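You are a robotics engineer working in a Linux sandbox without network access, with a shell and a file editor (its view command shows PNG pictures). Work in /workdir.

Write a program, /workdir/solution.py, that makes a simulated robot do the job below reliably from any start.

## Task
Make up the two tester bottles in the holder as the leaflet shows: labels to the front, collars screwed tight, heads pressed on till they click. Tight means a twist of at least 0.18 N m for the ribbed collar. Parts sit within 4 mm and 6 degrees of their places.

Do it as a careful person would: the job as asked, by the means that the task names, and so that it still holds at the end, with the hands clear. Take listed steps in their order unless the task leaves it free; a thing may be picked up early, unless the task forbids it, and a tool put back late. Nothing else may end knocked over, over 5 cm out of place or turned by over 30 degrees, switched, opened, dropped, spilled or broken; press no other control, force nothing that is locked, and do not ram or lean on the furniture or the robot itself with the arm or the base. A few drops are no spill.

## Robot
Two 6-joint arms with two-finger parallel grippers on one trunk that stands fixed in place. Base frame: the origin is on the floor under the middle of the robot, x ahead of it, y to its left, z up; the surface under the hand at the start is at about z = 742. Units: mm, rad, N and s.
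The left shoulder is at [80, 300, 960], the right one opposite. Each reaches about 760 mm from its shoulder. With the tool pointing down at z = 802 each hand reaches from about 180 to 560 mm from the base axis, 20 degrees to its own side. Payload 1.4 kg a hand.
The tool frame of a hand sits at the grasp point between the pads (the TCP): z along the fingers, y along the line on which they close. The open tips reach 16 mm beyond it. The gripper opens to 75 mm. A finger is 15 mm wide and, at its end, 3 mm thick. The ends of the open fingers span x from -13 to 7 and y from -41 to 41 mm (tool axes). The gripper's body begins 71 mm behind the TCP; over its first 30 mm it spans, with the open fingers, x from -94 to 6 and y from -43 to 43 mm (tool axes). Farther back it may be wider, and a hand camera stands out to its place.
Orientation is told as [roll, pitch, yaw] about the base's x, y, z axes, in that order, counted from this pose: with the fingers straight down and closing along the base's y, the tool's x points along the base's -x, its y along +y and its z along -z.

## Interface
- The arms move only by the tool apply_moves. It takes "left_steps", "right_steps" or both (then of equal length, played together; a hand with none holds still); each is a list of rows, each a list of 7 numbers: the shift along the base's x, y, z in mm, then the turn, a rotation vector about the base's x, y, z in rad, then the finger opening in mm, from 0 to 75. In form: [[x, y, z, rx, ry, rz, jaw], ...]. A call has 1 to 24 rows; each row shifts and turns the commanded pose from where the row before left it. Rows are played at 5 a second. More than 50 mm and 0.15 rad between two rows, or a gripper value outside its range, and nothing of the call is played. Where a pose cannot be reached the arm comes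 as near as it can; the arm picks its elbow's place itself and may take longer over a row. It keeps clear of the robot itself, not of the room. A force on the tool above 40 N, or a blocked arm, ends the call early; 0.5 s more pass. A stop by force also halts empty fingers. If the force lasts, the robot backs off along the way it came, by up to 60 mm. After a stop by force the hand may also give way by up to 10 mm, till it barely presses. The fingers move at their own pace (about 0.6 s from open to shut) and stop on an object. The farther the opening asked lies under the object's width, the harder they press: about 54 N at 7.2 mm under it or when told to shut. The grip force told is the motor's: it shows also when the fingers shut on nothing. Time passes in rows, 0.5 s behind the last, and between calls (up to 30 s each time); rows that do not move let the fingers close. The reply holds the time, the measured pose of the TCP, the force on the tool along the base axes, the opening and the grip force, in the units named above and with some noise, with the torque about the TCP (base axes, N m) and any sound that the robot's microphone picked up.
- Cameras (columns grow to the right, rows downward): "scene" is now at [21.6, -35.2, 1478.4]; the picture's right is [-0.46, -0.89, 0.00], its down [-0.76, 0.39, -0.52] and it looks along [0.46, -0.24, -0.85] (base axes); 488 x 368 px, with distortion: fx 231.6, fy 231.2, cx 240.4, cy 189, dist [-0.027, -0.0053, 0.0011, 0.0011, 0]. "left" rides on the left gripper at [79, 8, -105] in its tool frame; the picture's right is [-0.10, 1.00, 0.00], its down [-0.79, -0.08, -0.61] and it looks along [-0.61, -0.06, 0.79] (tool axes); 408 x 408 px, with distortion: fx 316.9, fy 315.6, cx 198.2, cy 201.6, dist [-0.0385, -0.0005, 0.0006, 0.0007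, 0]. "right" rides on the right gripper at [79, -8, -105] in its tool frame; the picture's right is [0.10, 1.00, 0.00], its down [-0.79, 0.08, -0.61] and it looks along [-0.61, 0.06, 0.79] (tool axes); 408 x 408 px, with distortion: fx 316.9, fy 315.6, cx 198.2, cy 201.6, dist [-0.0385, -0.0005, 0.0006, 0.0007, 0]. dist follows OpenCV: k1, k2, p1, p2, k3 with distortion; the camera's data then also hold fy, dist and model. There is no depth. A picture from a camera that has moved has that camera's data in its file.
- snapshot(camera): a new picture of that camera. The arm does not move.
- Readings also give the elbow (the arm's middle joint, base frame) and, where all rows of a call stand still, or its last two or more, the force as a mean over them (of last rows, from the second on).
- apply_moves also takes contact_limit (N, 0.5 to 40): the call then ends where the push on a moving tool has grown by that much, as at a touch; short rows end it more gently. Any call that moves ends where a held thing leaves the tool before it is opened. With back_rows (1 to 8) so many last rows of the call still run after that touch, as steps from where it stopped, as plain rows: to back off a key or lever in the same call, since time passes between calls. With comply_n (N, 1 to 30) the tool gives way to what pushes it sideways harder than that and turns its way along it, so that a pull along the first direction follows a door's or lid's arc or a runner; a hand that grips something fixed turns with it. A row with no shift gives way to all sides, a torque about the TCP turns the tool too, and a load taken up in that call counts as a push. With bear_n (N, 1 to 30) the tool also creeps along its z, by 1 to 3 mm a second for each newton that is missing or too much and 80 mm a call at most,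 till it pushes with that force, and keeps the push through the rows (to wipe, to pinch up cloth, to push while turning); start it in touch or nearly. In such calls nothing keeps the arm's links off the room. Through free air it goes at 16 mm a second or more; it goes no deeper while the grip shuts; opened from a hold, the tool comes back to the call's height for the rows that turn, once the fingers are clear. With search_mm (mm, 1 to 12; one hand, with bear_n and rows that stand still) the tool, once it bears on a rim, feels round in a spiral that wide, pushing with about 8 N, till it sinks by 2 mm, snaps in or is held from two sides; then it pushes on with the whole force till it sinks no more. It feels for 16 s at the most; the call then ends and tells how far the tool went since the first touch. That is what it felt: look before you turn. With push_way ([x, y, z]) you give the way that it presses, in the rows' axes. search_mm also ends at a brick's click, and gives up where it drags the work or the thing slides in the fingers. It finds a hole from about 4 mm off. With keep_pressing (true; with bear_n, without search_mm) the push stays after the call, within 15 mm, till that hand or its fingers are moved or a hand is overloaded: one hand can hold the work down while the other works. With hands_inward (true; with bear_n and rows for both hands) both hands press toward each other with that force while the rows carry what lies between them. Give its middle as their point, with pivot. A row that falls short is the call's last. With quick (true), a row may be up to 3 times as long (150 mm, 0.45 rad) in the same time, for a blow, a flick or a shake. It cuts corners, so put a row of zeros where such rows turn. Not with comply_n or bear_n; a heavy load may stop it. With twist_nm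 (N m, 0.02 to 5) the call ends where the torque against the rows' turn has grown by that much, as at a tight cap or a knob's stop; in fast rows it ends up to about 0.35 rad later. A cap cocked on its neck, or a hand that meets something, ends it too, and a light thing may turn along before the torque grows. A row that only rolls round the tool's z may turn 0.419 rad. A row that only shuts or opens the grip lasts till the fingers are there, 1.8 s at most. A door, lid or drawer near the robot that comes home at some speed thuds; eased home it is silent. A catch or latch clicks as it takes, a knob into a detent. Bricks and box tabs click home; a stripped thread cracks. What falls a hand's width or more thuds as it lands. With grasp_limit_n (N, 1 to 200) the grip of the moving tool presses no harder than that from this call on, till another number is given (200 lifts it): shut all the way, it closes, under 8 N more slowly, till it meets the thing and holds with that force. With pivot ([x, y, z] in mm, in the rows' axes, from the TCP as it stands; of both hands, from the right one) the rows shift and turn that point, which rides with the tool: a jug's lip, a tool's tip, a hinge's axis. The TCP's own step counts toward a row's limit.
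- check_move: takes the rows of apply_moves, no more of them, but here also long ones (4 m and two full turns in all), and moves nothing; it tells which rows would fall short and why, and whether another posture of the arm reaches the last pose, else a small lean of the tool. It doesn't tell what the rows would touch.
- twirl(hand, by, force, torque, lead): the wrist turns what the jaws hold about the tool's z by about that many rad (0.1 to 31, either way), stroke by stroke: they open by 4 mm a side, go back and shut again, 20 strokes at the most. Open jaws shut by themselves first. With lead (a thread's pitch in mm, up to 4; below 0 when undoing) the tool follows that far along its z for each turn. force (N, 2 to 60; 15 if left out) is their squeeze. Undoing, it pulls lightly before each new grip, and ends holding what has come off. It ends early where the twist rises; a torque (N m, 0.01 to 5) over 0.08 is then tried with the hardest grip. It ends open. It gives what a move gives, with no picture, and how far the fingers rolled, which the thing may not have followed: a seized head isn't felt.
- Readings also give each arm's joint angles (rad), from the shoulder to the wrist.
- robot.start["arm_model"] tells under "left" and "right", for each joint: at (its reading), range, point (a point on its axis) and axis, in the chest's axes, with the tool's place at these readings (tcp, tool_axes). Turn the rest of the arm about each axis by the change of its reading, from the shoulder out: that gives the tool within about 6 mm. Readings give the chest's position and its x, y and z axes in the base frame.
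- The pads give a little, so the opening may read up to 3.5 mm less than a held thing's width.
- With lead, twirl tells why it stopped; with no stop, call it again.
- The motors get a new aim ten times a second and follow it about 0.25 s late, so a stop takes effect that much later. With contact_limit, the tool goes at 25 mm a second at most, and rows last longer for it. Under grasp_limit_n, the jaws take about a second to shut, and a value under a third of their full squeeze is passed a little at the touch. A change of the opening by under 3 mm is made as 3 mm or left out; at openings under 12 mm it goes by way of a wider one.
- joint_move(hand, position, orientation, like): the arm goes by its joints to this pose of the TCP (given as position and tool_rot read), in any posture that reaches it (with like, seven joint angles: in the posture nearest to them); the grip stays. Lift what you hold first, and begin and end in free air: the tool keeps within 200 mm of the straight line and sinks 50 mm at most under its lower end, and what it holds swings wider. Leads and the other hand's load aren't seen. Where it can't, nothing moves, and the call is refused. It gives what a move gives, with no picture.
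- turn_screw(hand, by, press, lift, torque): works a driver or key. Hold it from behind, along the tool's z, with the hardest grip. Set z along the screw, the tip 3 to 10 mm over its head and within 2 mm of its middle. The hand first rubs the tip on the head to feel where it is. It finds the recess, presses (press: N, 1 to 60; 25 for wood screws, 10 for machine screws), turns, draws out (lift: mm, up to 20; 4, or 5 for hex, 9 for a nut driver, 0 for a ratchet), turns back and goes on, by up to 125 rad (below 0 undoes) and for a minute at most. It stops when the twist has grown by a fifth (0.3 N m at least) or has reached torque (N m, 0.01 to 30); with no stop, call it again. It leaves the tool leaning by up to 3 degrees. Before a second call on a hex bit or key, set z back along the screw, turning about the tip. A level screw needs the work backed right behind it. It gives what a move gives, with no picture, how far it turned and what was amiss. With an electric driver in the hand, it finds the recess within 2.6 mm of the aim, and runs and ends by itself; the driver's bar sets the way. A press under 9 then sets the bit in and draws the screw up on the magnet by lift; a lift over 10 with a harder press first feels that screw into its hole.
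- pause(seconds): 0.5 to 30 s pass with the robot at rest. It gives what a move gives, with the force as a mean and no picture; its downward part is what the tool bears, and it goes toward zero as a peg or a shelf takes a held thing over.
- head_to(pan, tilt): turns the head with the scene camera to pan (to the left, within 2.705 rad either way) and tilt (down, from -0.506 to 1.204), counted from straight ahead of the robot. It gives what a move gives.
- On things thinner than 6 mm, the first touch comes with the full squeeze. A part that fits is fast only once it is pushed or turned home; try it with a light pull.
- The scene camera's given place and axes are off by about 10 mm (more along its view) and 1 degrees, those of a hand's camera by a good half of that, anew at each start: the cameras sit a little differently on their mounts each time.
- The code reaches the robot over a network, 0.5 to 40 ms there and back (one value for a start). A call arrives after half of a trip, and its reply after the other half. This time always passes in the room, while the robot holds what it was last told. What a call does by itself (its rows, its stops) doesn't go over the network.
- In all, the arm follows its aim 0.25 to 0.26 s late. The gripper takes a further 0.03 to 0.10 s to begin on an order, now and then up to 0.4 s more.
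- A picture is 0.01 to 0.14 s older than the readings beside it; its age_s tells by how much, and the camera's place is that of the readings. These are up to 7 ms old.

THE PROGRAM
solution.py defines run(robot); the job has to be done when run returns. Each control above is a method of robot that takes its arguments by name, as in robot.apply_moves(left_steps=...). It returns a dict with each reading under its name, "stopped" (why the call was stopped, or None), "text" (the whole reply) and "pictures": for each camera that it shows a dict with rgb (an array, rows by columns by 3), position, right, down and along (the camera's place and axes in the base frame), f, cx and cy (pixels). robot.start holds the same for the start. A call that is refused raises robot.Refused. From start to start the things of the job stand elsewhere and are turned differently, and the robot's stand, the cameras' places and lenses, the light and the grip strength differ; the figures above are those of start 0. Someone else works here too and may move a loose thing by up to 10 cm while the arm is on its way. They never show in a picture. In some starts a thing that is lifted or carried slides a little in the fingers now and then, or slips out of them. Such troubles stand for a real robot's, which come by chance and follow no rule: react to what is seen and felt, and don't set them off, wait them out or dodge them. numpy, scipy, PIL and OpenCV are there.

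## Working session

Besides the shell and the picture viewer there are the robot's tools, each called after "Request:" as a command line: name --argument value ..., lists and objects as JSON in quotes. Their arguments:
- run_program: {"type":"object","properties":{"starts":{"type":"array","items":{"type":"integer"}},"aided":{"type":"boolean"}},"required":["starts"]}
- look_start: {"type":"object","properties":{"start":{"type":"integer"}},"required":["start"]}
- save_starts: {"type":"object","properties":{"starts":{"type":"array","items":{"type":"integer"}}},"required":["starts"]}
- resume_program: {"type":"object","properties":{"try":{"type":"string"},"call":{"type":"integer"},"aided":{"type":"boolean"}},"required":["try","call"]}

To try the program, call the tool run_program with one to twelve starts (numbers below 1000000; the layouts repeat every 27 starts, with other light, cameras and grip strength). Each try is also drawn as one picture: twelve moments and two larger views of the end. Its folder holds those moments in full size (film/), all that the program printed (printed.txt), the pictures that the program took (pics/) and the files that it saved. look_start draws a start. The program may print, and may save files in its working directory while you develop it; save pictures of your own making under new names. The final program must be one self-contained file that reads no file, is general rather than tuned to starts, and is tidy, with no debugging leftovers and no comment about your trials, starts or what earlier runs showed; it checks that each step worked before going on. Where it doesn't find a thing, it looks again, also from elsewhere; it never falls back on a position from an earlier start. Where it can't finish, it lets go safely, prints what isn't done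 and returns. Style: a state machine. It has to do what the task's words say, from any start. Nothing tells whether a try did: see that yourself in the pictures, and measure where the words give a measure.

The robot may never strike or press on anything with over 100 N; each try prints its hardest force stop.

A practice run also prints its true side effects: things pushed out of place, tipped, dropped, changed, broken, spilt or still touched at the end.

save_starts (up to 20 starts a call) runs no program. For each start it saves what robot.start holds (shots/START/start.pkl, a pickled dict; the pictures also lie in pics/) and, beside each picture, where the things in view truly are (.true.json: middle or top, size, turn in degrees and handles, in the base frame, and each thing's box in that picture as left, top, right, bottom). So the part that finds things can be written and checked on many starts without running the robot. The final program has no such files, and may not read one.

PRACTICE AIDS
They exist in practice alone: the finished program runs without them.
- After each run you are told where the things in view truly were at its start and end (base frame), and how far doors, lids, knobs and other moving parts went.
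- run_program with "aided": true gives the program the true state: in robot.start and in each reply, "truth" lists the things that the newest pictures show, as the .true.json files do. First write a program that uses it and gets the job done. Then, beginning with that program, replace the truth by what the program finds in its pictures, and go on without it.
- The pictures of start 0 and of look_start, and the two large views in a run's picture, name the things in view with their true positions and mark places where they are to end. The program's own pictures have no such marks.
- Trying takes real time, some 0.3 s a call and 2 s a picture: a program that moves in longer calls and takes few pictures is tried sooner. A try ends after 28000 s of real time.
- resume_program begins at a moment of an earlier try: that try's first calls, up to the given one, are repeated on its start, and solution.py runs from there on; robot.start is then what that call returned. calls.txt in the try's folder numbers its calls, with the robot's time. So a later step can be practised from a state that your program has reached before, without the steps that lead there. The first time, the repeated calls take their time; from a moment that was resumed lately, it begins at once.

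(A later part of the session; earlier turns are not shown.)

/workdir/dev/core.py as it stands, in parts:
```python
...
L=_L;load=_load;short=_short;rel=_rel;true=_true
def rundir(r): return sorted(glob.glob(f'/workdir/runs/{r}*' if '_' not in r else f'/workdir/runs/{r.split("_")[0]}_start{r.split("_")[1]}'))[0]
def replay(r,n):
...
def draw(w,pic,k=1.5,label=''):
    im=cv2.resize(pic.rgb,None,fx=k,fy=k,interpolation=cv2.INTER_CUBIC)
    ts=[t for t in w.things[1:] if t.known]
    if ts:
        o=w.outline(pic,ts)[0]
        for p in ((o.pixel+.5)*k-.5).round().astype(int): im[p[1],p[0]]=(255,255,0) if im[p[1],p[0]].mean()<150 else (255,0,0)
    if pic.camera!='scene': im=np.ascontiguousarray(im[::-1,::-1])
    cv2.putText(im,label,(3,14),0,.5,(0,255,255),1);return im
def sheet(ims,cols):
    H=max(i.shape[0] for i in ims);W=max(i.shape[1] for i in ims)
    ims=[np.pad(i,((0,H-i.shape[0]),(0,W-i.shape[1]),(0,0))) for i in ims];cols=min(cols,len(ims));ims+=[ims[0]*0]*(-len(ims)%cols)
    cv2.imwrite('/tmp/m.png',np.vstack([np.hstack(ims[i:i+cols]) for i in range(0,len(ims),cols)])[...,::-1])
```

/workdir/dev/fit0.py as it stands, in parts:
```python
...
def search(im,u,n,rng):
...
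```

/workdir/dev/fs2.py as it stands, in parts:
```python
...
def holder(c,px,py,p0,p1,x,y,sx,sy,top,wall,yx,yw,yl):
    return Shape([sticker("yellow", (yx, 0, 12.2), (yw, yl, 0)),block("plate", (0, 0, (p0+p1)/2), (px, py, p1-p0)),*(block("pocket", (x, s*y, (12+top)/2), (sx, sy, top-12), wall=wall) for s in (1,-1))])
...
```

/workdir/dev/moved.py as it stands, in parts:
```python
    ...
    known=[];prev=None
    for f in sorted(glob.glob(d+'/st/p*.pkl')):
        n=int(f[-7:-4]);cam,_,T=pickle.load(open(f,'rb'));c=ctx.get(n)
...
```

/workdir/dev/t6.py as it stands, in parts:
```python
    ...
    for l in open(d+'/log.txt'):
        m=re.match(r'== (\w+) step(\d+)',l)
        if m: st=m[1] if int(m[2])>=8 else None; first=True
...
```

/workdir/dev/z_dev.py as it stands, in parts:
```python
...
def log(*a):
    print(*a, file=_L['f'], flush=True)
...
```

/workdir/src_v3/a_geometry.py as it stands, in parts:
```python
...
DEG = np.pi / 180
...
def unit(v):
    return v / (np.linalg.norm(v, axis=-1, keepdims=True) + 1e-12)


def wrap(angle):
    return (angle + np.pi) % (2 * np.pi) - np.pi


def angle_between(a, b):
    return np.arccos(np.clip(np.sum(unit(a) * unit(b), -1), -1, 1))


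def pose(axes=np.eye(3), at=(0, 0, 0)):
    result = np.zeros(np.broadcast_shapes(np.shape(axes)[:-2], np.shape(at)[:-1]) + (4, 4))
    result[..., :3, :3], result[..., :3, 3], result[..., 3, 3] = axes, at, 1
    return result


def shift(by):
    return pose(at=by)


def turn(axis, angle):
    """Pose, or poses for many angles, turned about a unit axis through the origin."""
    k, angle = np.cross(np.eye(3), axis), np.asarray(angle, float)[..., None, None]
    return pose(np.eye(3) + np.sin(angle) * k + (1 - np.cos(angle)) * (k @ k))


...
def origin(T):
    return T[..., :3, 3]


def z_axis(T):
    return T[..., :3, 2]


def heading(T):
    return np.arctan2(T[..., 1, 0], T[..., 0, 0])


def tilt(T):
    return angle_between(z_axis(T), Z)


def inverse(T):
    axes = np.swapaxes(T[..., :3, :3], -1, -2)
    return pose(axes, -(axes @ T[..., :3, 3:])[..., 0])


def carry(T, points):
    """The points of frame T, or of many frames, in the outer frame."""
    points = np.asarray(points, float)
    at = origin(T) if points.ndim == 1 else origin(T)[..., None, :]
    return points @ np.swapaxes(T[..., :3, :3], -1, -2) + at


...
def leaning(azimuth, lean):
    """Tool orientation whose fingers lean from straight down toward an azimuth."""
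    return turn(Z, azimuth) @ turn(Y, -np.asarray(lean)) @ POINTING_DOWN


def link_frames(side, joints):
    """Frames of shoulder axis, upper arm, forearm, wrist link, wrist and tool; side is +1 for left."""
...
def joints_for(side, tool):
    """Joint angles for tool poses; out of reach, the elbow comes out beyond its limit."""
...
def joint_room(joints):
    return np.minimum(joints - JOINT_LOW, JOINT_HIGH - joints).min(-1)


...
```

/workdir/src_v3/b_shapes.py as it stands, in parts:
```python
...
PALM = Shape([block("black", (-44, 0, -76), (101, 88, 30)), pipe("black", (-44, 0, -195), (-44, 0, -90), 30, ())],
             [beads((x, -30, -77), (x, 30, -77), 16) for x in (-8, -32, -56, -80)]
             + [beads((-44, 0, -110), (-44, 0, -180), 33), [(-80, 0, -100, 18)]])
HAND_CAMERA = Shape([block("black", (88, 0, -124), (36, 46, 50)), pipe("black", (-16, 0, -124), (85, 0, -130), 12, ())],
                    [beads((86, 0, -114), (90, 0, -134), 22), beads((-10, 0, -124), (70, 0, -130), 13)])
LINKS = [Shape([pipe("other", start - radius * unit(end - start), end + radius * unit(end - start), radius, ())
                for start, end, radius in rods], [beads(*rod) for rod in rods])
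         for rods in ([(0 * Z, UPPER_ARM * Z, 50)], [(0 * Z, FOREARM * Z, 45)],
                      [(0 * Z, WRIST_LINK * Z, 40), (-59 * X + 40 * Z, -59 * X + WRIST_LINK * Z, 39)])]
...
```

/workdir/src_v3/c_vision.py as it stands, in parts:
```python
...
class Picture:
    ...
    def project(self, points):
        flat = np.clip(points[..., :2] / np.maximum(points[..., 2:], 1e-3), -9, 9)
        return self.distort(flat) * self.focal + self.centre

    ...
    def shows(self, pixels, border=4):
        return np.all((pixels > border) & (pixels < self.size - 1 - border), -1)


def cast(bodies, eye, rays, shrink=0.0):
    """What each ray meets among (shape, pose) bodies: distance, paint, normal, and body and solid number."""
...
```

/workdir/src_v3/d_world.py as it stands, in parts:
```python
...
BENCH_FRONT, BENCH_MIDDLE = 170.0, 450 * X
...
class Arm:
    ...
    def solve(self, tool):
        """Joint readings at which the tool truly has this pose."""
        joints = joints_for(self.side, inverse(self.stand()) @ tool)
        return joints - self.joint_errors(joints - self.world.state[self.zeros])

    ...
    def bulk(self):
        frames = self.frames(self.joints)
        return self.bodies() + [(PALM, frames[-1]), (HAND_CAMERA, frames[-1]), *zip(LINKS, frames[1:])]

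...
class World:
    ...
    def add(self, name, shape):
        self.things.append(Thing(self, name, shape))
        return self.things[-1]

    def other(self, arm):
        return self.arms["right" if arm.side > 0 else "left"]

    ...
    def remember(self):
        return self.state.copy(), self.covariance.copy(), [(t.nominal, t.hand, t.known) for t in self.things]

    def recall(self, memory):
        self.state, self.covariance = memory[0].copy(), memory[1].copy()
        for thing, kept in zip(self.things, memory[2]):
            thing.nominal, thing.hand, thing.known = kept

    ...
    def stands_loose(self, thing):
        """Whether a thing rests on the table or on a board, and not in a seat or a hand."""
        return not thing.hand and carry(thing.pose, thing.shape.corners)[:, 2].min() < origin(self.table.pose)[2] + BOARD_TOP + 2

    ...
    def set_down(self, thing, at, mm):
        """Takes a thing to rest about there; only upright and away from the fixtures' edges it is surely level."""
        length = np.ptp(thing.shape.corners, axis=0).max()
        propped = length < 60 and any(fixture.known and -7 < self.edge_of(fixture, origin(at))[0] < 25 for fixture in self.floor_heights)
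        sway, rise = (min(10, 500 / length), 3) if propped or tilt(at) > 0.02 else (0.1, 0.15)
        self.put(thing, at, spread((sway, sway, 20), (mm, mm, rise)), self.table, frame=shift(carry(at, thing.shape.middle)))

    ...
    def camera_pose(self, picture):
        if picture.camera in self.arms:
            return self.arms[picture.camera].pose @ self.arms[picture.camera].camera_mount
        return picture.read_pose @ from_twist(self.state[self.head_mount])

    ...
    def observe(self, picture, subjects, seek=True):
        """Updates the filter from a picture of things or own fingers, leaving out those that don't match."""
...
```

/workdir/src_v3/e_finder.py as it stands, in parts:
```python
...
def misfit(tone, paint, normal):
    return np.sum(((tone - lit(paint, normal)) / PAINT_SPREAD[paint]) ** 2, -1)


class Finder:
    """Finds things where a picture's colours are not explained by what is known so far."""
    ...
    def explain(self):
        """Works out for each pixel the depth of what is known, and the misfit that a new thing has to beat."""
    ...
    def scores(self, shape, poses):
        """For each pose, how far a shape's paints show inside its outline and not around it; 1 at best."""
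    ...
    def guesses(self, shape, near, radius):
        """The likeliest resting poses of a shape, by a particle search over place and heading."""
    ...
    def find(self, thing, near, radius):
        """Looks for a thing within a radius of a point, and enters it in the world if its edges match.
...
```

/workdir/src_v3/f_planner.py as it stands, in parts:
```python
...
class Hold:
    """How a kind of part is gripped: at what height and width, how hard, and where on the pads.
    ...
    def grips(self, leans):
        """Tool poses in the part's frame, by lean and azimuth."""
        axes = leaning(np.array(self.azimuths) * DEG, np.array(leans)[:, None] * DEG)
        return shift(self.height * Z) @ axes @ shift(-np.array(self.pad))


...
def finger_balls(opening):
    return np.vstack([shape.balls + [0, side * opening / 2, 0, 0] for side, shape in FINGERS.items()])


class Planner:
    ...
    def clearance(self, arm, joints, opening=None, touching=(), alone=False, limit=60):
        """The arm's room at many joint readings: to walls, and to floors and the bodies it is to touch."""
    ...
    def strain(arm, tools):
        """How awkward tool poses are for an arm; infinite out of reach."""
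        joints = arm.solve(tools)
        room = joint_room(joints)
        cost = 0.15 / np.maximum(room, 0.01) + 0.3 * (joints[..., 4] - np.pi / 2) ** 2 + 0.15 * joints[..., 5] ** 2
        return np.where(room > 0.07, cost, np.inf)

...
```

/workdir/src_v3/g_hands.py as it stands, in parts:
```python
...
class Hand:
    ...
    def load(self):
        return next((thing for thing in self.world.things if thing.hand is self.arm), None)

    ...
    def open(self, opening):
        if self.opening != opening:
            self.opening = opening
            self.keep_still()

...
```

```bash
cd /workdir/dev && cat > t8.py <<'E'
from core import *
import re
D=pickle.load(open('../runs/028_start0/body.pkl','rb'))
def nearest(T,side=1):
    fr=link_frames(side,joints_for(side,T))
    groups={'fing':(fr[-1],finger_balls(40)),'palm':(fr[-1],PALM.balls),'cam':(fr[-1],HAND_CAMERA.balls),'fore':(fr[2],LINKS[1].balls),'link':(fr[3],LINKS[2].balls)}
    def dist(c,r,xf=150,zt=893,yh=380):
        d=np.stack([c[:,0]-xf,c[:,2]-zt,np.abs(c[:,1])-yh],1)
        return (np.linalg.norm(np.maximum(d,0),axis=1)+np.minimum(d.max(1),0)-r)
    b=min(((dist(carry(F,b[:,:3]),b[:,3]).min(),n,carry(F,b[:,:3])[dist(carry(F,b[:,:3]),b[:,3]).argmin()]) for n,(F,b) in groups.items()),key=lambda x:x[0])
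    return f"{b[1]} {b[0]:.0f} {b[2].round()}"
for poses,t in D:
    m=re.search(r"fall short: row ([\d, to]+)",t)
    bad=[int(x) for x in re.findall(r'\d+',m[1])] if m else []
    room=joint_room(joints_for(1,poses))
    ks=[k for k in range(4,25) if k in bad and room[k]>0.01]
    if not ks:
        k=max([k for k in range(3,25) if k not in bad]+[3]); print('free to',origin(poses[k]).round(),nearest(poses[k])); continue
    k=ks[0]; print('HIT',origin(poses[k]).round(),round(180-tilt(poses[k])/DEG),'ok:',nearest(poses[k-1]),'bad:',nearest(poses[k]))
E
python3 t8.py | sort | awk '!/free to/ || $0 ~ / -[0-9]+ \[/'; python3 - <<'E'
import pickle,numpy as np
st=pickle.load(open('/workdir/shots/0/start.pkl','rb'))
print([k for k in st.keys()])
E
```

```text
HIT [  0.   0. 992.] 0 ok: fing 91 [ 22.  -0. 986.] bad: fing 83 [ 22.  -0. 978.]
HIT [  35.    0. 1000.] 17 ok: fing 90 [ 71.   5. 985.] bad: fing 90 [ 56.   5. 985.]
HIT [-60.   0. 992.] 0 ok: fing 91 [-39.  -4. 986.] bad: fing 83 [-39.  -4. 978.]
HIT [100.   0. 872.] 0 ok: fing -29 [121.   7. 866.] bad: fing -37 [ 78.   1. 858.]
HIT [160. -50. 760.] 0 ok: cam -41 [ 86. -50. 874.] bad: cam -41 [ 74. -50. 874.]
HIT [160. -50. 840.] 0 ok: fing 15 [175. -18. 890.] bad: fing 3 [163. -18. 890.]
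HIT [160. -50. 872.] 0 ok: fing -16 [137. -53. 879.] bad: fing -17 [137. -54. 880.]
HIT [160. 100. 760.] 0 ok: cam -41 [ 86. 100. 874.] bad: cam -41 [ 74. 100. 874.]
HIT [160. 100. 840.] 0 ok: fing 15 [175. 132. 890.] bad: fing 3 [163. 132. 890.]
HIT [160. 450. 760.] 0 ok: palm 34 [180. 420. 837.] bad: palm 28 [168. 420. 837.]
HIT [160. 450. 840.] 0 ok: fing 34 [176. 417. 896.] bad: fing 29 [164. 417. 896.]
HIT [196. 300. 760.] 0 ok: cam -41 [122. 300. 874.] bad: cam -41 [110. 300. 874.]
HIT [208. 100. 840.] 30 ok: cam -19 [135.  -1. 896.] bad: cam -19 [123.  -1. 896.]
HIT [208. 300. 840.] 30 ok: cam -19 [135. 199. 896.] bad: cam -19 [123. 199. 896.]
HIT [220. 300. 840.] 0 ok: cam 39 [146. 300. 954.] bad: cam 39 [134. 300. 954.]
HIT [228. -50. 760.] 40 ok: cam 15 [187.  96. 805.] bad: cam 3 [175.  96. 805.]
HIT [228. 100. 760.] 40 ok: cam 15 [187. 246. 805.] bad: cam 3 [175. 246. 805.]
HIT [228. 300. 760.] 40 ok: link 29 [215. 368. 916.] bad: link 18 [203. 368. 916.]
HIT [244. 300. 840.] 30 ok: cam -19 [125. 300. 896.] bad: cam -19 [113. 300. 896.]
HIT [268. 100. 760.] 30 ok: cam 15 [187. -11. 831.] bad: cam 3 [175. -11. 831.]
HIT [268. 300. 760.] 30 ok: cam 15 [187. 189. 831.] bad: cam 3 [175. 189. 831.]
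HIT [268. 450. 760.] 30 ok: cam 15 [187. 339. 831.] bad: cam 3 [175. 339. 831.]
HIT [280. 450. 760.] 60 ok: fore 4 [139. 407. 933.] bad: fore 5 [130. 407. 935.]
HIT [292. -50. 760.] 60 ok: cam -29 [143. -50. 749.] bad: cam -41 [131. -50. 749.]
HIT [292. 100. 760.] 60 ok: cam -29 [143. 100. 749.] bad: cam -41 [131. 100. 749.]
HIT [304. -50. 760.] 30 ok: cam -1 [171. -50. 831.] bad: cam -13 [159. -50. 831.]
HIT [304. 100. 760.] 30 ok: cam -1 [171. 100. 831.] bad: cam -13 [159. 100. 831.]
HIT [304. 300. 760.] 30 ok: cam -1 [171. 300. 831.] bad: cam -13 [159. 300. 831.]
HIT [316. -50. 840.] 60 ok: cam -5 [167. -50. 829.] bad: cam -17 [155. -50. 829.]
HIT [316. 100. 840.] 60 ok: cam -5 [167. 100. 829.] bad: cam -17 [155. 100. 829.]
free to [208. -50. 840.] cam -19 [ 77. -50. 896.]
free to [208. 100. 840.] cam -19 [ 77. 100. 896.]
free to [208. 450. 840.] cam -19 [123. 349. 896.]
free to [364. 300. 760.] fore -7 [178. 300. 919.]
['stopped', 'text', 'clock', 'left_position', 'left_tool_rot', 'left_contact_force', 'left_moment', 'left_finger_gap', 'left_finger_force', 'left_joint angles', 'left_elbow', 'right_position', 'right_tool_rot', 'right_contact_force', 'right_moment', 'right_finger_gap', 'right_finger_force', 'right_joint angles', 'right_elbow', 'chest position', 'chest axes', 'head pan, tilt', 'pictures', 'arm_model']
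```

```bash
cd /workdir/dev && for s in 19 22 26; do grep -E 'find|^  p' ../runs/027_start$s/log.txt | head -14 | cut -c1-130; echo; done; cat > t9.py <<'E'
from core import *
ims=[]
for s in (19,22,26):
    job,pic=replay(f'027_{s}',3); ims.append(cv2.resize(pic.rgb[60:260,90:420],None,fx=2,fy=2,interpolation=cv2.INTER_CUBIC))
job,pic=replay('027_25',11); ims.append(draw(job.world,pic,1))
sheet(ims,2)
E
python3 t9.py; grep -E 'find he|^  p' ../runs/027_start25/log.txt | sed -n 8,16p | cut -c1-150
```

```text
  p1 l le212:91
  p2 l le199:91
  p3 r ri226:92
  p4 r ri210:89
  p5 s 
  find ho True [535.1  25.7 745.7] h8 t0 
  find pubo False [0. 0. 0.] h0 t0 
  find grbo True [580.5 211.8 746.2] h-88 t0 ([556.0, 198.0, 830.0], -176.0, 0)
  find pibo True [573.  366.9 745.9] h122 t0 ([549.0, 349.0, 830.0], 33.0, 0)
  find bobo True [519.8 276.3 745.5] h-168 t0 
  p6 s ho258:79 bobo84:79 grbo40:80 pibo55:24 T[ 2.5 -2.7  0.4]
  find pubo False [0. 0. 0.] h0 t0 
  p7 s ho249:81 bobo87:76 grbo43:77 pibo55:24 T[ 3.5  7.3 -7.1]
  find pubo False [0. 0. 0.] h0 t0 

  p1 l le225:91
  p2 l le209:98
  p3 r ri217:88
  p4 r ri202:77
  p5 s 
  find ho True [ 469.5 -120.8  739.8] h-13 t0 
  find pubo True [ 436.  -375.5  738.4] h-13 t0 ([446.0, -378.0, 826.0], -103.0, 0)
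  find grbo True [565.1  52.4 738.7] h-108 t0 ([564.0, 50.0, 830.0], 164.0, 0)
  find pibo True [587.8 139.7 738.9] h-134 t0 ([587.0, 137.0, 830.0], 137.0, 0)
  find bobo False [0. 0. 0.] h0 t0 
  p6 s ho258:77 pubo219:73 grbo46:92 pibo48:67 T[  8.9   0.3 -12. ]
  find bobo False [0. 0. 0.] h0 t0 
  p7 s ho255:78 pubo240:74 grbo47:88 pibo46:76 T[  8.    0.8 -11.5]
  find bobo False [0. 0. 0.] h0 t0 

  p1 l le211:89
  p2 l le206:93
  p3 r ri228:79
  p4 r ri216:82
  p5 s 
  find ho True [ 448.9 -136.3  742.4] h-14 t0 
  find pubo False [0. 0. 0.] h0 t0 ([404.0, -380.0, 834.0], -104.0, 0)
  find grbo True [567.3  36.4 742. ] h-12 t0 ([552.0, 47.0, 838.0], -104.0, 0)
  find pibo True [598.3 146.7 742.8] h56 t0 ([581.0, 157.0, 838.0], -33.0, 0)
  find bobo True [ 417.5 -383.2  742.4] h-14 t0 
  p6 s ho230:77 bobo88:76 grbo65:77 pibo65:85 T[  3.4  -2.  -13. ]
  find pubo False [0. 0. 0.] h0 t0 ([404.0, -380.0, 834.0], -104.0, 0)
  p7 s ho231:80 bobo91:81 grbo59:77 pibo63:84 T[  4.4  -2.6 -10.5]
  find pubo False [0. 0. 0.] h0 t0 ([404.0, -380.0, 834.0], -104.0, 0)

  p8 l ho191:70 bobo239:92 grbo108:82 pibo220:92 grri68:92 piri131:93 T[  0.7 -11.3  -1.5] T[ -0.1 -10.2  -1.6]
  p9 l ho850:74 bobo35:100 pubo113:78 grbo73:11 T[  1.3 -11.2  -2. ] T[  0.5 -10.5  -2.2]
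  p10 l ho757:81 bobo68:100 pubo111:83 T[  1.2 -10.6  -2.1] T[  0.8 -10.1  -2.4]
  p11 r ho587:70 bobo78:70 pubo230:92 grbo124:79 piri5:84 T[-0.4 -8.1 -1.7] T[ 0.5 -6.9 -1.9]
  p12 r ho182:78 pubo643:85 T[-0.6 -8.5 -1.9] T[-0.1 -7.2 -2.2]
  find he0 True [ 504.2 -251.9  750. ] h-0 t0 ([494.0, -244.0, 763.0], -89.0, 0)
  find he1 False [0. 0. 0.] h0 t0 ([494.0, -244.0, 763.0], -89.0, 0)
  p13 r ho220:73 pubo576:77 co068:84 co187:81 he078:86 T[-0.6 -8.3 -2.2] T[ 0.1 -7.  -2.5]
  find he1 False [0. 0. 0.] h0 t0 ([494.0, -244.0, 763.0], -89.0, 0)
```

View /tmp/m.png

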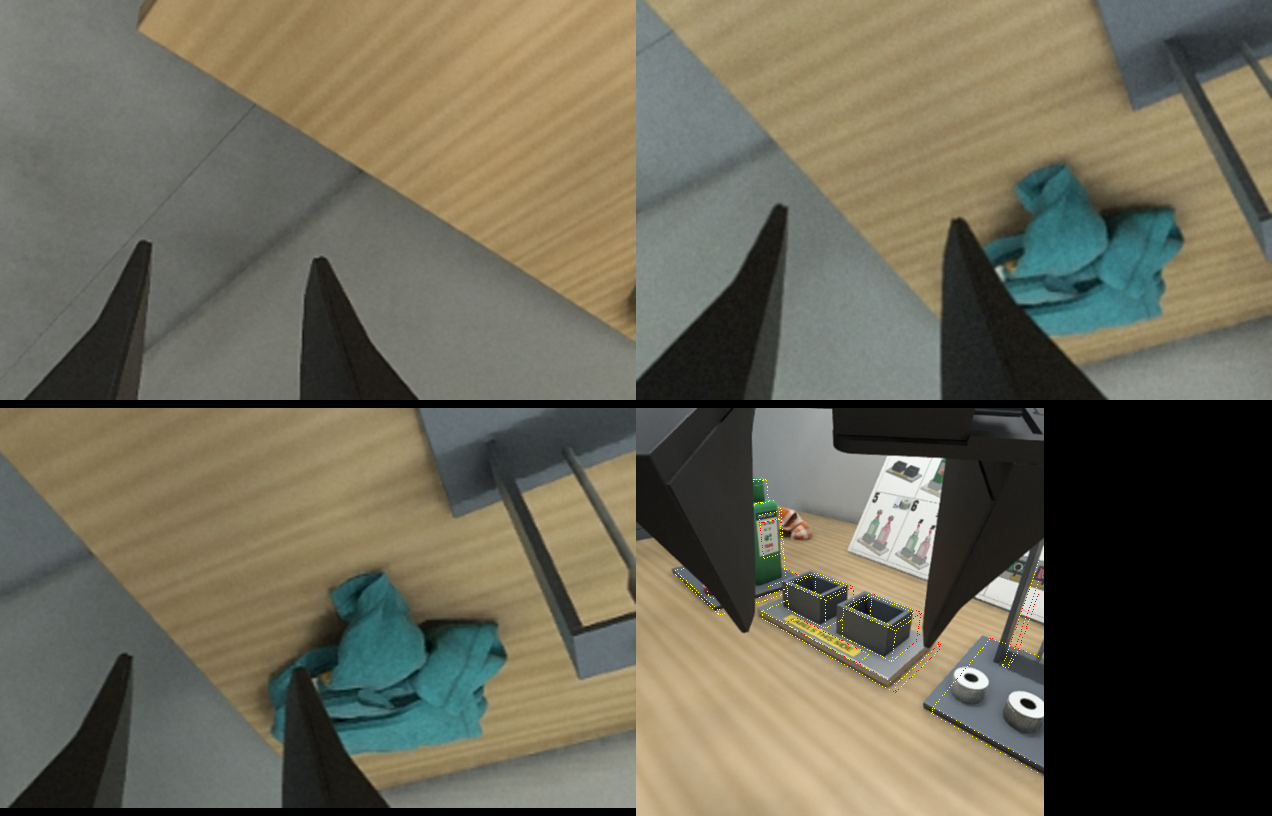

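```bash
cd /workdir/dev && cat > fdbg.py <<'E'
from core import *
def fdbg(w,pic,t,near,radius):
    F=Finder(w,pic); before=w.remember(); t.known=False; F.explain(); o=[]
    for g in F.guesses(t.shape,near,radius):
        s0=F.scores(t.shape,g[None])[0]
        w.set_down(t,g,30); m=w.observe(pic,[t],seek=False)[t]; s=F.scores(t.shape,t.pose[None])[0]
        o.append(f"{origin(t.pose)[:2].round()}h{heading(t.pose)/DEG:.0f}t{tilt(t.pose)/DEG:.0f} {m.due}:{m.share:.2f} s{s0:.2f}/{s:.2f}")
        w.recall(before)
    w.recall(before)
    print('   ',short(t),' | '.join(o[:4])); return F
E
cat > t9.py <<'E'
from fdbg import *
ims=[]
for s in (19,22,26):
    job,pic=replay(f'027_{s}',5); w=job.world; print(s)
    for t in [w.holder,w.pump_board,*w.bottles,w.bottle_board]:
        near=origin(w.holder.pose) if w.holder.known else BENCH_MIDDLE
        F=fdbg(w,pic,t,near,480)
        if t is w.pump_board:
            ev=np.tanh((F.rival-misfit(F.tone,t.shape.paint,Z))/3); evi=np.repeat(((ev+1)*127).astype(np.uint8)[...,None],3,2)
        Finder(w,pic).find(t,near,480)
    ims+=[cv2.resize(i[60:260,90:420],None,fx=1.7,fy=1.7,interpolation=cv2.INTER_CUBIC) for i in (pic.rgb,evi)]
sheet(ims,2)
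E
python3 t9.py
```

```text
19
    ho [535.  26.]h8t0 256:0.79 s0.42/0.27
    pubo [ 588. -222.]h6t0 235:0.81 s0.15/0.10
    grbo [687. 260.]h-67t90 53:0.68 s0.81/0.74 | [579. 211.]h93t0 66:0.75 s0.80/0.23 | [581. 212.]h-88t0 47:0.89 s0.79/0.55 | [694. 244.]h104t87 55:0.69 s0.76/0.57
    pibo [572. 360.]h123t0 55:0.88 s0.94/0.89 | [573. 358.]h-58t0 57:0.84 s0.89/0.89 | [686. 427.]h121t87 54:0.73 s0.88/0.59
    bobo [521. 272.]h12t0 81:0.83 s0.56/0.48 | [519. 271.]h-168t0 82:0.84 s0.52/0.46 | [526. 265.]h-98t0 94:0.31 s0.51/0.51 | [532. 273.]h85t0 90:0.27 s0.46/0.46
22
    ho [ 469. -121.]h-13t0 256:0.78 s0.54/0.37
    pubo [ 436. -376.]h-13t0 242:0.78 s0.41/0.37 | [ 428. -362.]h146t0 220:0.37 s0.36/0.36
    grbo [564.  53.]h72t0 73:0.66 s0.88/0.21 | [531.  48.]h95t90 41:0.55 s0.84/0.84 | [565.  52.]h-108t0 55:0.86 s0.83/0.74 | [565.  51.]h120t0 48:0.72 s0.77/0.77
    pibo [588. 140.]h-136t0 50:0.75 s0.92/0.90 | [593. 141.]h-166t0 46:0.71 s0.91/0.89 | [586. 138.]h-158t0 51:0.61 s0.90/0.86 | [721. 164.]h97t90 47:0.47 s0.88/0.88
    bobo [548. 110.]h167t0 91:0.77 s0.23/0.15 | [549. 110.]h-12t0 92:0.76 s0.19/0.15 | [539. 117.]h19t0 74:0.27 s0.17/0.17 | [520. 102.]h-157t0 79:0.29 s0.17/0.17
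26
    ho [ 449. -136.]h-14t0 233:0.81 s0.49/0.31
    pubo [ 415. -384.]h-14t0 211:0.79 s0.26/0.19 | [ 404. -382.]h144t0 189:0.41 s0.23/0.23
    grbo [567.  37.]h-12t0 67:0.81 s0.80/0.75
    pibo [600. 147.]h56t0 63:0.82 s0.86/0.82 | [568. 151.]h103t89 34:0.69 s0.80/0.61 | [712. 186.]h103t88 50:0.62 s0.80/0.77 | [601. 150.]h71t0 66:0.72 s0.80/0.77
    bobo [ 419. -382.]h166t0 89:0.82 s0.56/0.37 | [ 420. -381.]h-14t0 91:0.82 s0.50/0.41 | [ 411. -405.]h-156t0 91:0.25 s0.46/0.46 | [ 410. -391.]h29t0 90:0.32 s0.45/0.45
```

View /tmp/m.png

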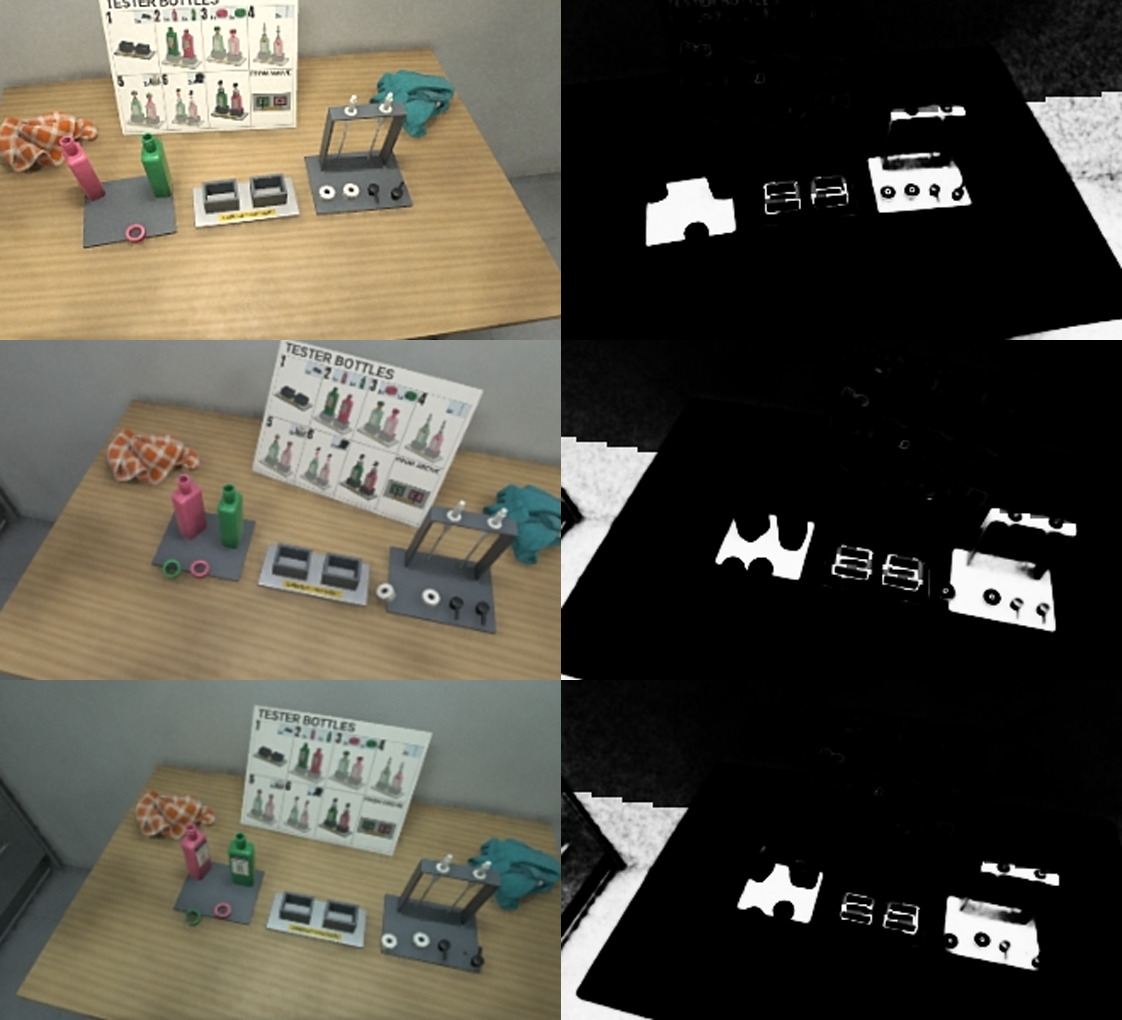

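```bash
cd /workdir/dev && cat > t9.py <<'E'
from fdbg import *
ims=[]
for n in (12,13):
    job,pic=replay('027_25',n); w=job.world
    w.observe(pic,[t for t in w.things[1:] if t.known])
    for t in w.collars+w.heads:
        if not t.known:
            F=fdbg(w,pic,t,origin(w.pump_board.pose),220); Finder(w,pic).find(t,origin(w.pump_board.pose),220)
    ev=np.tanh((F.rival-misfit(F.tone,t.shape.paint,.7*Z))/3); evi=np.repeat(((ev+1)*127).astype(np.uint8)[...,None],3,2)
    ims+=[draw(w,pic,1),evi[::-1,::-1]]
sheet(ims,4)
E
python3 t9.py
```

```text
    co0 [ 504. -150.]h-67t0 100:0.72 s0.81/0.72 | [ 498. -161.]h-21t90 89:0.49 s0.79/0.79 | [ 497. -211.]h-32t90 91:0.47 s0.76/0.76 | [ 504. -202.]h51t0 98:0.75 s0.71/0.68
    co1 [ 498. -161.]h-20t90 89:0.51 s0.79/0.79 | [ 504. -150.]h101t0 102:0.74 s0.76/0.73 | [ 509. -148.]h-121t180 122:0.48 s0.68/0.68 | [ 493. -155.]h-59t90 113:0.52 s0.68/0.68
    he0 [ 514. -307.]h-2t174 79:0.63 s0.79/0.73 | [ 572. -266.]h-154t90 58:0.36 s0.73/0.73 | [ 581. -251.]h66t0 71:0.29 s0.72/0.72 | [ 594. -257.]h100t90 65:0.23 s0.72/0.72
    he1 [ 513. -307.]h-2t174 78:0.61 s0.78/0.74 | [ 583. -253.]h57t0 71:0.29 s0.73/0.73 | [ 571. -264.]h-156t90 57:0.40 s0.72/0.72 | [ 584. -291.]h-159t90 58:0.44 s0.72/0.72
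    he1 [ 508. -300.]h6t4 69:0.73 s0.75/0.82 | [ 584. -278.]h-121t180 69:0.30 s0.73/0.73 | [ 571. -270.]h-130t90 65:0.27 s0.73/0.73 | [ 583. -260.]h68t0 77:0.21 s0.70/0.70
```

View /tmp/m.png

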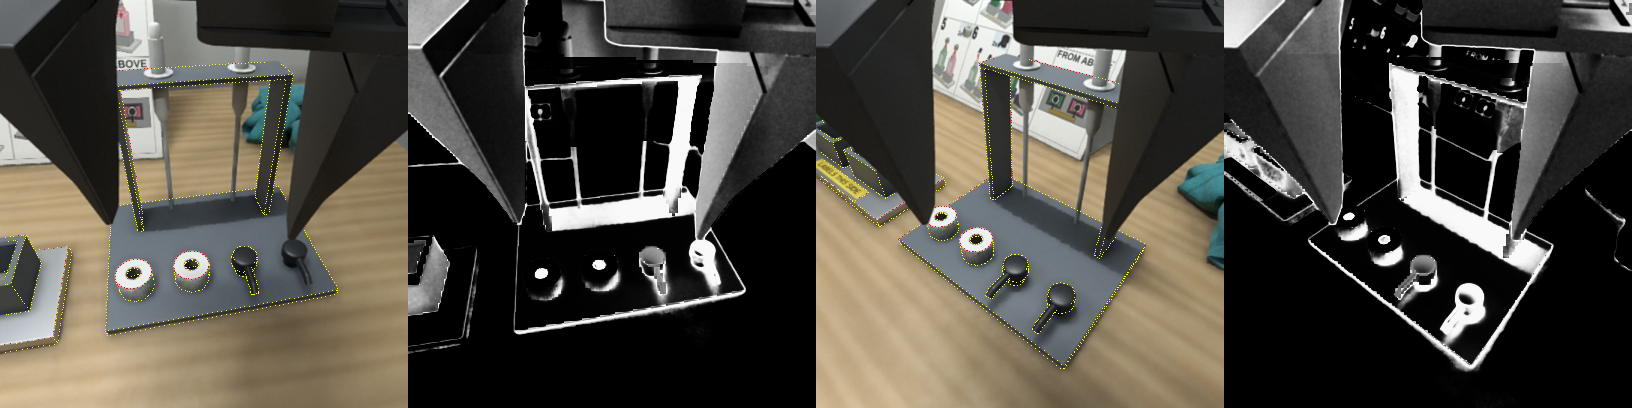

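```bash
cd /workdir/dev && cat > t10.py <<'E'
from core import *
import re
# pictures where the other hand's palm is well in view, from the side
c=[]
for r in ('027_3','027_13','027_21','027_24'):
    d=rundir(r)
    for f in sorted(glob.glob(d+'/st/p*.pkl'))[20::2]:
        n=int(f[-7:-4]); job,pic=replay(r,n); w=job.world
        if pic.camera=='scene': continue
        o=w.other(w.arms[pic.camera]); cam=w.camera_pose(pic)
        P=carry(o.pose,[(-100,0,-60),(-100,0,-110),(-80,0,-150)]); loc=carry(inverse(cam),P); px=pic.project(loc)
        if not pic.shows(px).all(): continue
        dep=cast(w.arms[pic.camera].bulk()[:3],origin(cam),unit(P-origin(cam)))[0]
        c.append((np.isinf(dep).sum()+2*abs(unit(P[1]-origin(cam))@o.pose[:3,1]),r,n))
c.sort(reverse=True); print(c[:10]); ims=[]; seen=[]
for _,r,n in c:
    if any(r==a and abs(n-b)<12 for a,b in seen): continue
    seen.append((r,n)); job,pic=replay(r,n); w=job.world; o=w.other(w.arms[pic.camera]); cam=w.camera_pose(pic); k=1.6
    im=cv2.resize((255*(pic.rgb/255)**.6).astype(np.uint8),None,fx=k,fy=k,interpolation=cv2.INTER_CUBIC)
    for b in PALM.balls:
        l=carry(inverse(cam)@o.pose,b[:3]); p=pic.project(l[None])[0]*k
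        cv2.circle(im,tuple(int(x) for x in p),int(b[3]*pic.focal[0]/l[2]*k),(255,255,0),1)
    ims.append(np.ascontiguousarray(im[::-1,::-1]))
    if len(ims)==2: break
sheet(ims,2)
E
python3 t10.py; python3 moved.py 027 2>&1 | head -20
```

```text
[(np.float64(3.7991078850848687), '027_24', 177), (np.float64(3.783020499562924), '027_24', 175), (np.float64(2.7986127706774013), '027_21', 151), (np.float64(2.794343365462775), '027_21', 179), (np.float64(1.8396489989946538), '027_24', 151), (np.float64(1.8204496120740057), '027_24', 149), (np.float64(1.7956835344345394), '027_24', 147), (np.float64(1.7801185378357258), '027_21', 149), (np.float64(1.7755806360517945), '027_21', 177), (np.float64(1.6241665134481036), '027_24', 181)]
/027_start2 170 ('PICK', 7) ribbed collar [377.0, -318.0, 756.0] 0 -> [398.0, -321.0, 756.0] 0
/027_start2 171 ('PICK', 7) ribbed collar [398.0, -321.0, 756.0] 0 -> [466.0, -334.0, 756.0] 0
027_start20 124 ('PICK', 6) ribbed collar [389.0, -263.0, 758.0] 0 -> [455.0, -297.0, 758.0] 0
027_start21 64 ('PICK', 3) pink neck ring [419.0, 274.0, 761.0] 0 -> [466.0, 314.0, 761.0] 0
027_start24 52 ('PICK', 2) green neck ring [453.0, 244.0, 757.0] 0 -> [486.0, 205.0, 757.0] 0
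```

View /tmp/m.png

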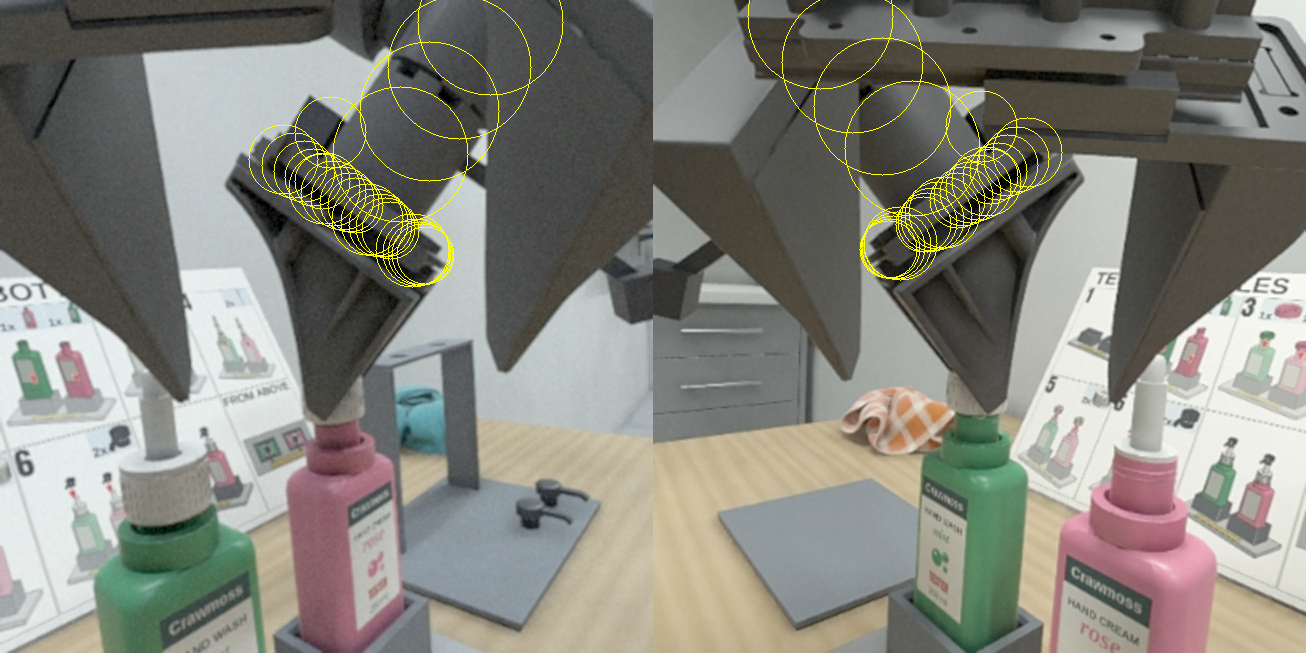

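```bash
cd /workdir/dev && cat > t11.py <<'E'
from core import *
def jobat(r,state,k=-1):
    d=rundir(r); f=sorted(glob.glob(d+f'/st/c*_{state}.job'),key=lambda f:int(os.path.basename(f)[1:].split('_')[0]))[k]
    job=load(f,None); L['job']=job; return job
if __name__=='__main__':
  for r,k in (('027_2',-1),('027_13',7)):
    job=jobat(r,'PICK',k); w=job.world; p=job.step.part; P=job.planner; B=w.pump_board.pose
    print(r,p.name,carry(inverse(B),origin(p.pose)))
    leans=np.arange(20,66,2.5); hold=Hold(13,32,20,(-1,0,10),tuple(range(0,360,5))); grips=hold.grips(leans)
    for x in (20,35,50,62):
        o=''
        for y in (-50,-25,0,25,50):
            at=B@shift((x,y,8)); best=(-99,)
            for arm in w.arms.values():
                tools=at@grips; ok=np.isfinite(P.strain(arm,tools))
                if not ok.any(): continue
                a,b=P.clearance(arm,arm.solve(tools[ok]),hold.opening,[p],True,20); c=np.where(b>0,a,-50); i=c.argmax(); li,ai=np.argwhere(ok)[i]
                best=max(best,(c[i],arm.name[0],leans[li],wrap(ai*5*DEG)/DEG))
            o+=f" | {best[0]:.0f} {best[1]} l{best[2]:.0f} a{best[3]:.0f}"
        print(x,o)
E
python3 t11.py
```

```text
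027_2 collar [50.97 25.22  7.95]
20  | 8 r l52 a-10 | 9 r l52 a-5 | 11 r l52 a0 | 9 r l52 a5 | 8 r l52 a20
35  | -1 r l52 a-20 | 3 r l52 a-20 | 8 r l52 a15 | 3 r l52 a20 | -10 r l52 a-20
50  | -9 r l50 a-35 | -8 r l50 a0 | -13 r l45 a50 | -8 r l50 a0 | -18 r l40 a-85
62  | -12 r l50 a-45 | -9 r l50 a-5 | -14 r l48 a-45 | -9 r l50 a5 | -14 r l48 a45
027_13 collar [-39.82  78.61   8.14]
20  | 8 r l52 a-10 | 9 r l52 a-5 | 10 r l52 a0 | 9 r l52 a5 | 8 r l52 a10
35  | -1 r l52 a-20 | 3 r l52 a-20 | 8 r l52 a-5 | 0 r l50 a25 | -1 r l52 a20
50  | -9 r l50 a-35 | -8 r l50 a0 | -8 r l50 a0 | -8 r l50 a0 | -9 r l50 a40
62  | -16 r l50 a0 | -9 r l50 a-5 | -9 r l50 a0 | -9 r l50 a0 | -14 r l50 a40
```

```bash
cd /workdir/dev && cat > t12.py <<'E'
from t11 import *
for r,k in (('027_2',-1),('027_13',7)):
    job=jobat(r,'PICK',k); w=job.world; p=job.step.part; P=job.planner; B=w.pump_board.pose
    G=[];N=[]
    for lean in np.arange(-30,61,5):
      for phi in (-20,-15,-10,0,10,15,20):
        R=leaning(0,lean*DEG); R=turn(X,phi*DEG)@R
        T=R@shift(-np.array([-3,0,12.])); fb=finger_balls(42); low=(carry(T,fb[:,:3])[:,2]-fb[:,3]).min()
        T=shift((1.5-low)*Z)@T
        for az in range(-180,180,5): G.append(turn(Z,az*DEG)@T); N.append((lean,phi,az))
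    G=np.array(G);N=np.array(N)
    for x in (35,45,52,60):
        o=''
        for y in (-50,-25,0,25,50):
            at=B@shift((x,y,8)); best=(-99,)
            for arm in w.arms.values():
                tools=at@G; ok=np.isfinite(P.strain(arm,tools))
                if not ok.any(): continue
                a,b=P.clearance(arm,arm.solve(tools[ok]),42,[p]+w.heads,True,20); c=np.where(b>-1,a,-50); i=c.argmax()
                best=max(best,(c[i],arm.name[0],*N[ok][i]))
            o+=f" | {best[0]:.0f} {best[1]} l{best[2]:.0f} p{best[3]:.0f} a{best[4]:.0f}"
        print(x,o,flush=True)
E
time python3 t12.py
```

```text
35  | 8 r l-30 p-20 a120 | 7 r l-30 p-20 a120 | 9 r l50 p0 a10 | 6 r l55 p20 a-20 | 1 r l0 p20 a-95
45  | 1 r l50 p15 a-50 | 3 r l50 p10 a-30 | 1 r l50 p-15 a45 | 3 r l50 p10 a-10 | -2 r l-5 p20 a-105
52  | -0 r l50 p20 a-55 | 1 r l50 p15 a-40 | -1 r l40 p-20 a50 | 1 r l50 p15 a-20 | -3 r l-10 p-15 a-75
60  | -3 r l-10 p15 a85 | -0 r l50 p20 a-45 | -0 r l50 p20 a-35 | -2 r l5 p20 a20 | -2 r l50 p20 a90
35  | 3 r l50 p10 a-45 | 6 r l55 p20 a-20 | 10 r l50 p0 a0 | 6 r l55 p20 a-20 | 1 r l0 p20 a-95
45  | -2 r l50 p15 a-40 | 3 r l50 p10 a-30 | 3 r l50 p10 a-15 | 3 r l50 p10 a-10 | -2 r l-5 p20 a-105
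52  | -3 r l-5 p-20 a115 | -0 r l50 p-20 a15 | 1 r l50 p15 a-25 | 1 r l50 p15 a-20 | -3 r l-5 p20 a-110
60  | -4 r l-30 p20 a-90 | -5 r l50 p15 a-30 | -1 r l45 p-20 a50 | -1 r l50 p20 a-25 | -5 r l-25 p-20 a80
real	0m37.543s
user	0m36.384s
sys	0m1.118s
```

```bash
cd /workdir/dev && cat > fb.py <<'E'
# finder benchmark on hand pictures: records all candidates with correctness
from core import *
import re,sys,time
from multiprocessing import Pool
def cands(w,pic,t,near,radius):
    F=Finder(w,pic); before=w.remember(); t.known=False; F.explain(); o=[]
    for g in F.guesses(t.shape,near,radius):
        w.set_down(t,g,30); m=w.observe(pic,[t],seek=False)[t]; s=F.scores(t.shape,t.pose[None])[0]
        o.append((t.pose,tilt(g),m.due,m.share,s)); w.recall(before)
    w.recall(before); return o
def one(r):
    d=rundir(r); st=None; ns=[]; out=[]; first=False
    for l in open(d+'/log.txt'):
        if l.startswith('!!'): break
        m=re.match(r'== (\w+) step(\d+)',l)
        if m: st=m[1]; first=True; step=int(m[2])
        m=re.match(r'  p(\d+) [lr] ',l)
        if m and (st=='INSPECT' or st=='PICK' and first and step in(2,6,8)): ns.append(int(m[1]))
        if m: first=False
    for n in ns:
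        job,pic=replay(r,n); w=job.world
        M=w.observe(pic,[t for t in w.things[1:] if t.known]); kinds=set()
        for t in w.rings+w.collars+w.heads:
            x=true(t) if t.known else None
            if not x or t.hand or M[t].due<55 or not w.stands_loose(t) or M[t].share<.5: continue
            T=t.pose; C=cands(w,pic,t,origin(T),220); mid=carry(T,t.shape.middle)
            ok=lambda P: np.linalg.norm(carry(P,t.shape.middle)-mid)<5 and angle_between(z_axis(P),z_axis(T))<.45
            out.append((r,n,short(t),M[t].due,M[t].share,[(ok(c[0]),*c[1:]) for c in C]))
            if t.name not in kinds and t not in w.rings:
                kinds.add(t.name); g=w.rings[0]; keep=g.shape; g.shape=t.shape
                out.append((r,n,'neg'+t.name[:2],0,0,[(False,*c[1:]) for c in cands(w,pic,g,origin(T),220)])); g.shape=keep
    return out
if __name__=='__main__':
    rs=[f'025_{s}' for s in (5,7,8,10,12,15,16,17,18,23)]+[f'027_{s}' for s in (2,9,11,13,20,21,24,3)]
    t=time.time(); R=sum(Pool(2).map(one,rs,1),[]); pickle.dump(R,open(sys.argv[1],'wb')); print(len(R),time.time()-t)
E
cat > fe.py <<'E'
import pickle,sys,numpy as np
R=pickle.load(open(sys.argv[1],'rb'))
for kind in ('ri','co','he'):
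    P=[r for r in R if kind in r[2] and 'neg' not in r[2]]; Ng=[r for r in R if r[2]=='neg'+kind]
    best=[max([(c[3]+c[4],c[3],c[4]) for c in r[5] if c[0]],default=(0,0,0)) for r in P]; b=np.array(best)
    wrong=sorted([(round(c[3],2),round(c[4],2),c[2],round(c[1]*57),r[0],r[1]) for r in P+Ng for c in r[5] if not c[0] and c[2]>=30 and c[4]>.3],reverse=True)
    neg=sorted([(round(c[3],2),round(c[4],2),c[2],round(c[1]*57),r[0],r[1]) for r in Ng for c in r[5] if c[2]>=30],reverse=True)
    print(kind,len(P),'no right guess',(b[:,0]==0).sum(),'share pct',np.percentile(b[b[:,0]>0,1],[0,5,20,50]).round(2),'score',np.percentile(b[b[:,0]>0,2],[0,5,20,50]).round(2))
    f=lambda w:' '.join(f"{a:.2f}/{b:.2f}/{c}/t{d}@{e[4:]}p{g}" for a,b,c,d,e,g in w)
    print('  wrong',f(wrong[:6])); print('  neg',f(neg[:5]))
    mg=[max([c[3]+c[4]-.25*(c[1]>.8) for c in r[5] if c[0]])-max([c[3]+c[4]-.25*(c[1]>.8) for c in r[5] if not c[0] and c[2]>=30],default=0) for r in P if any(c[0] for c in r[5])]
    print('  margin',np.sort(mg)[:5].round(2))
E
python3 fb.py /tmp/fb0.pkl && python3 fe.py /tmp/fb0.pkl
```

```text
265 112.4594783782959
ri 66 no right guess 1 share pct [0.79 0.82 0.89 0.94] score [0.38 0.56 0.74 0.91]
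  wrong 0.88/0.96/56/t0@20p16 0.70/0.88/95/t90@13p8 0.69/0.87/90/t90@10p8 0.67/0.89/91/t90@10p8 0.67/0.85/98/t90@12p8 0.67/0.82/96/t90@24p8
  neg 
  margin [0.56 0.57 0.57 0.59 0.65]
co 65 no right guess 9 share pct [0.71 0.74 0.79 0.83] score [0.35 0.43 0.57 0.68]
  wrong 0.75/0.61/73/t179@3p124 0.75/0.47/63/t20@20p124 0.73/0.47/47/t90@10p13 0.72/0.66/54/t19@3p124 0.71/0.48/72/t179@13p13 0.71/0.37/100/t179@8p112
  neg 0.71/0.14/48/t179@3p124 0.56/0.19/38/t90@24p13 0.53/0.32/89/t90@16p13 0.53/0.28/46/t90@13p13 0.52/0.33/47/t90@3p13
  margin [0.01 0.29 0.31 0.39 0.42]
he 58 no right guess 12 share pct [0.59 0.66 0.78 0.87] score [0.58 0.65 0.75 0.86]
  wrong 0.93/0.87/67/t19@8p13 0.93/0.58/80/t19@17p175 0.92/0.90/67/t19@13p13 0.92/0.89/67/t19@24p13 0.92/0.87/73/t0@5p13 0.91/0.93/68/t19@2p13
  neg 0.92/0.87/73/t0@5p13 0.90/0.89/74/t0@24p13 0.89/0.90/73/t0@16p13 0.84/0.83/75/t0@20p13 0.81/0.73/76/t0@3p13
  margin [-0.2  -0.15 -0.1  -0.09 -0.07]
```

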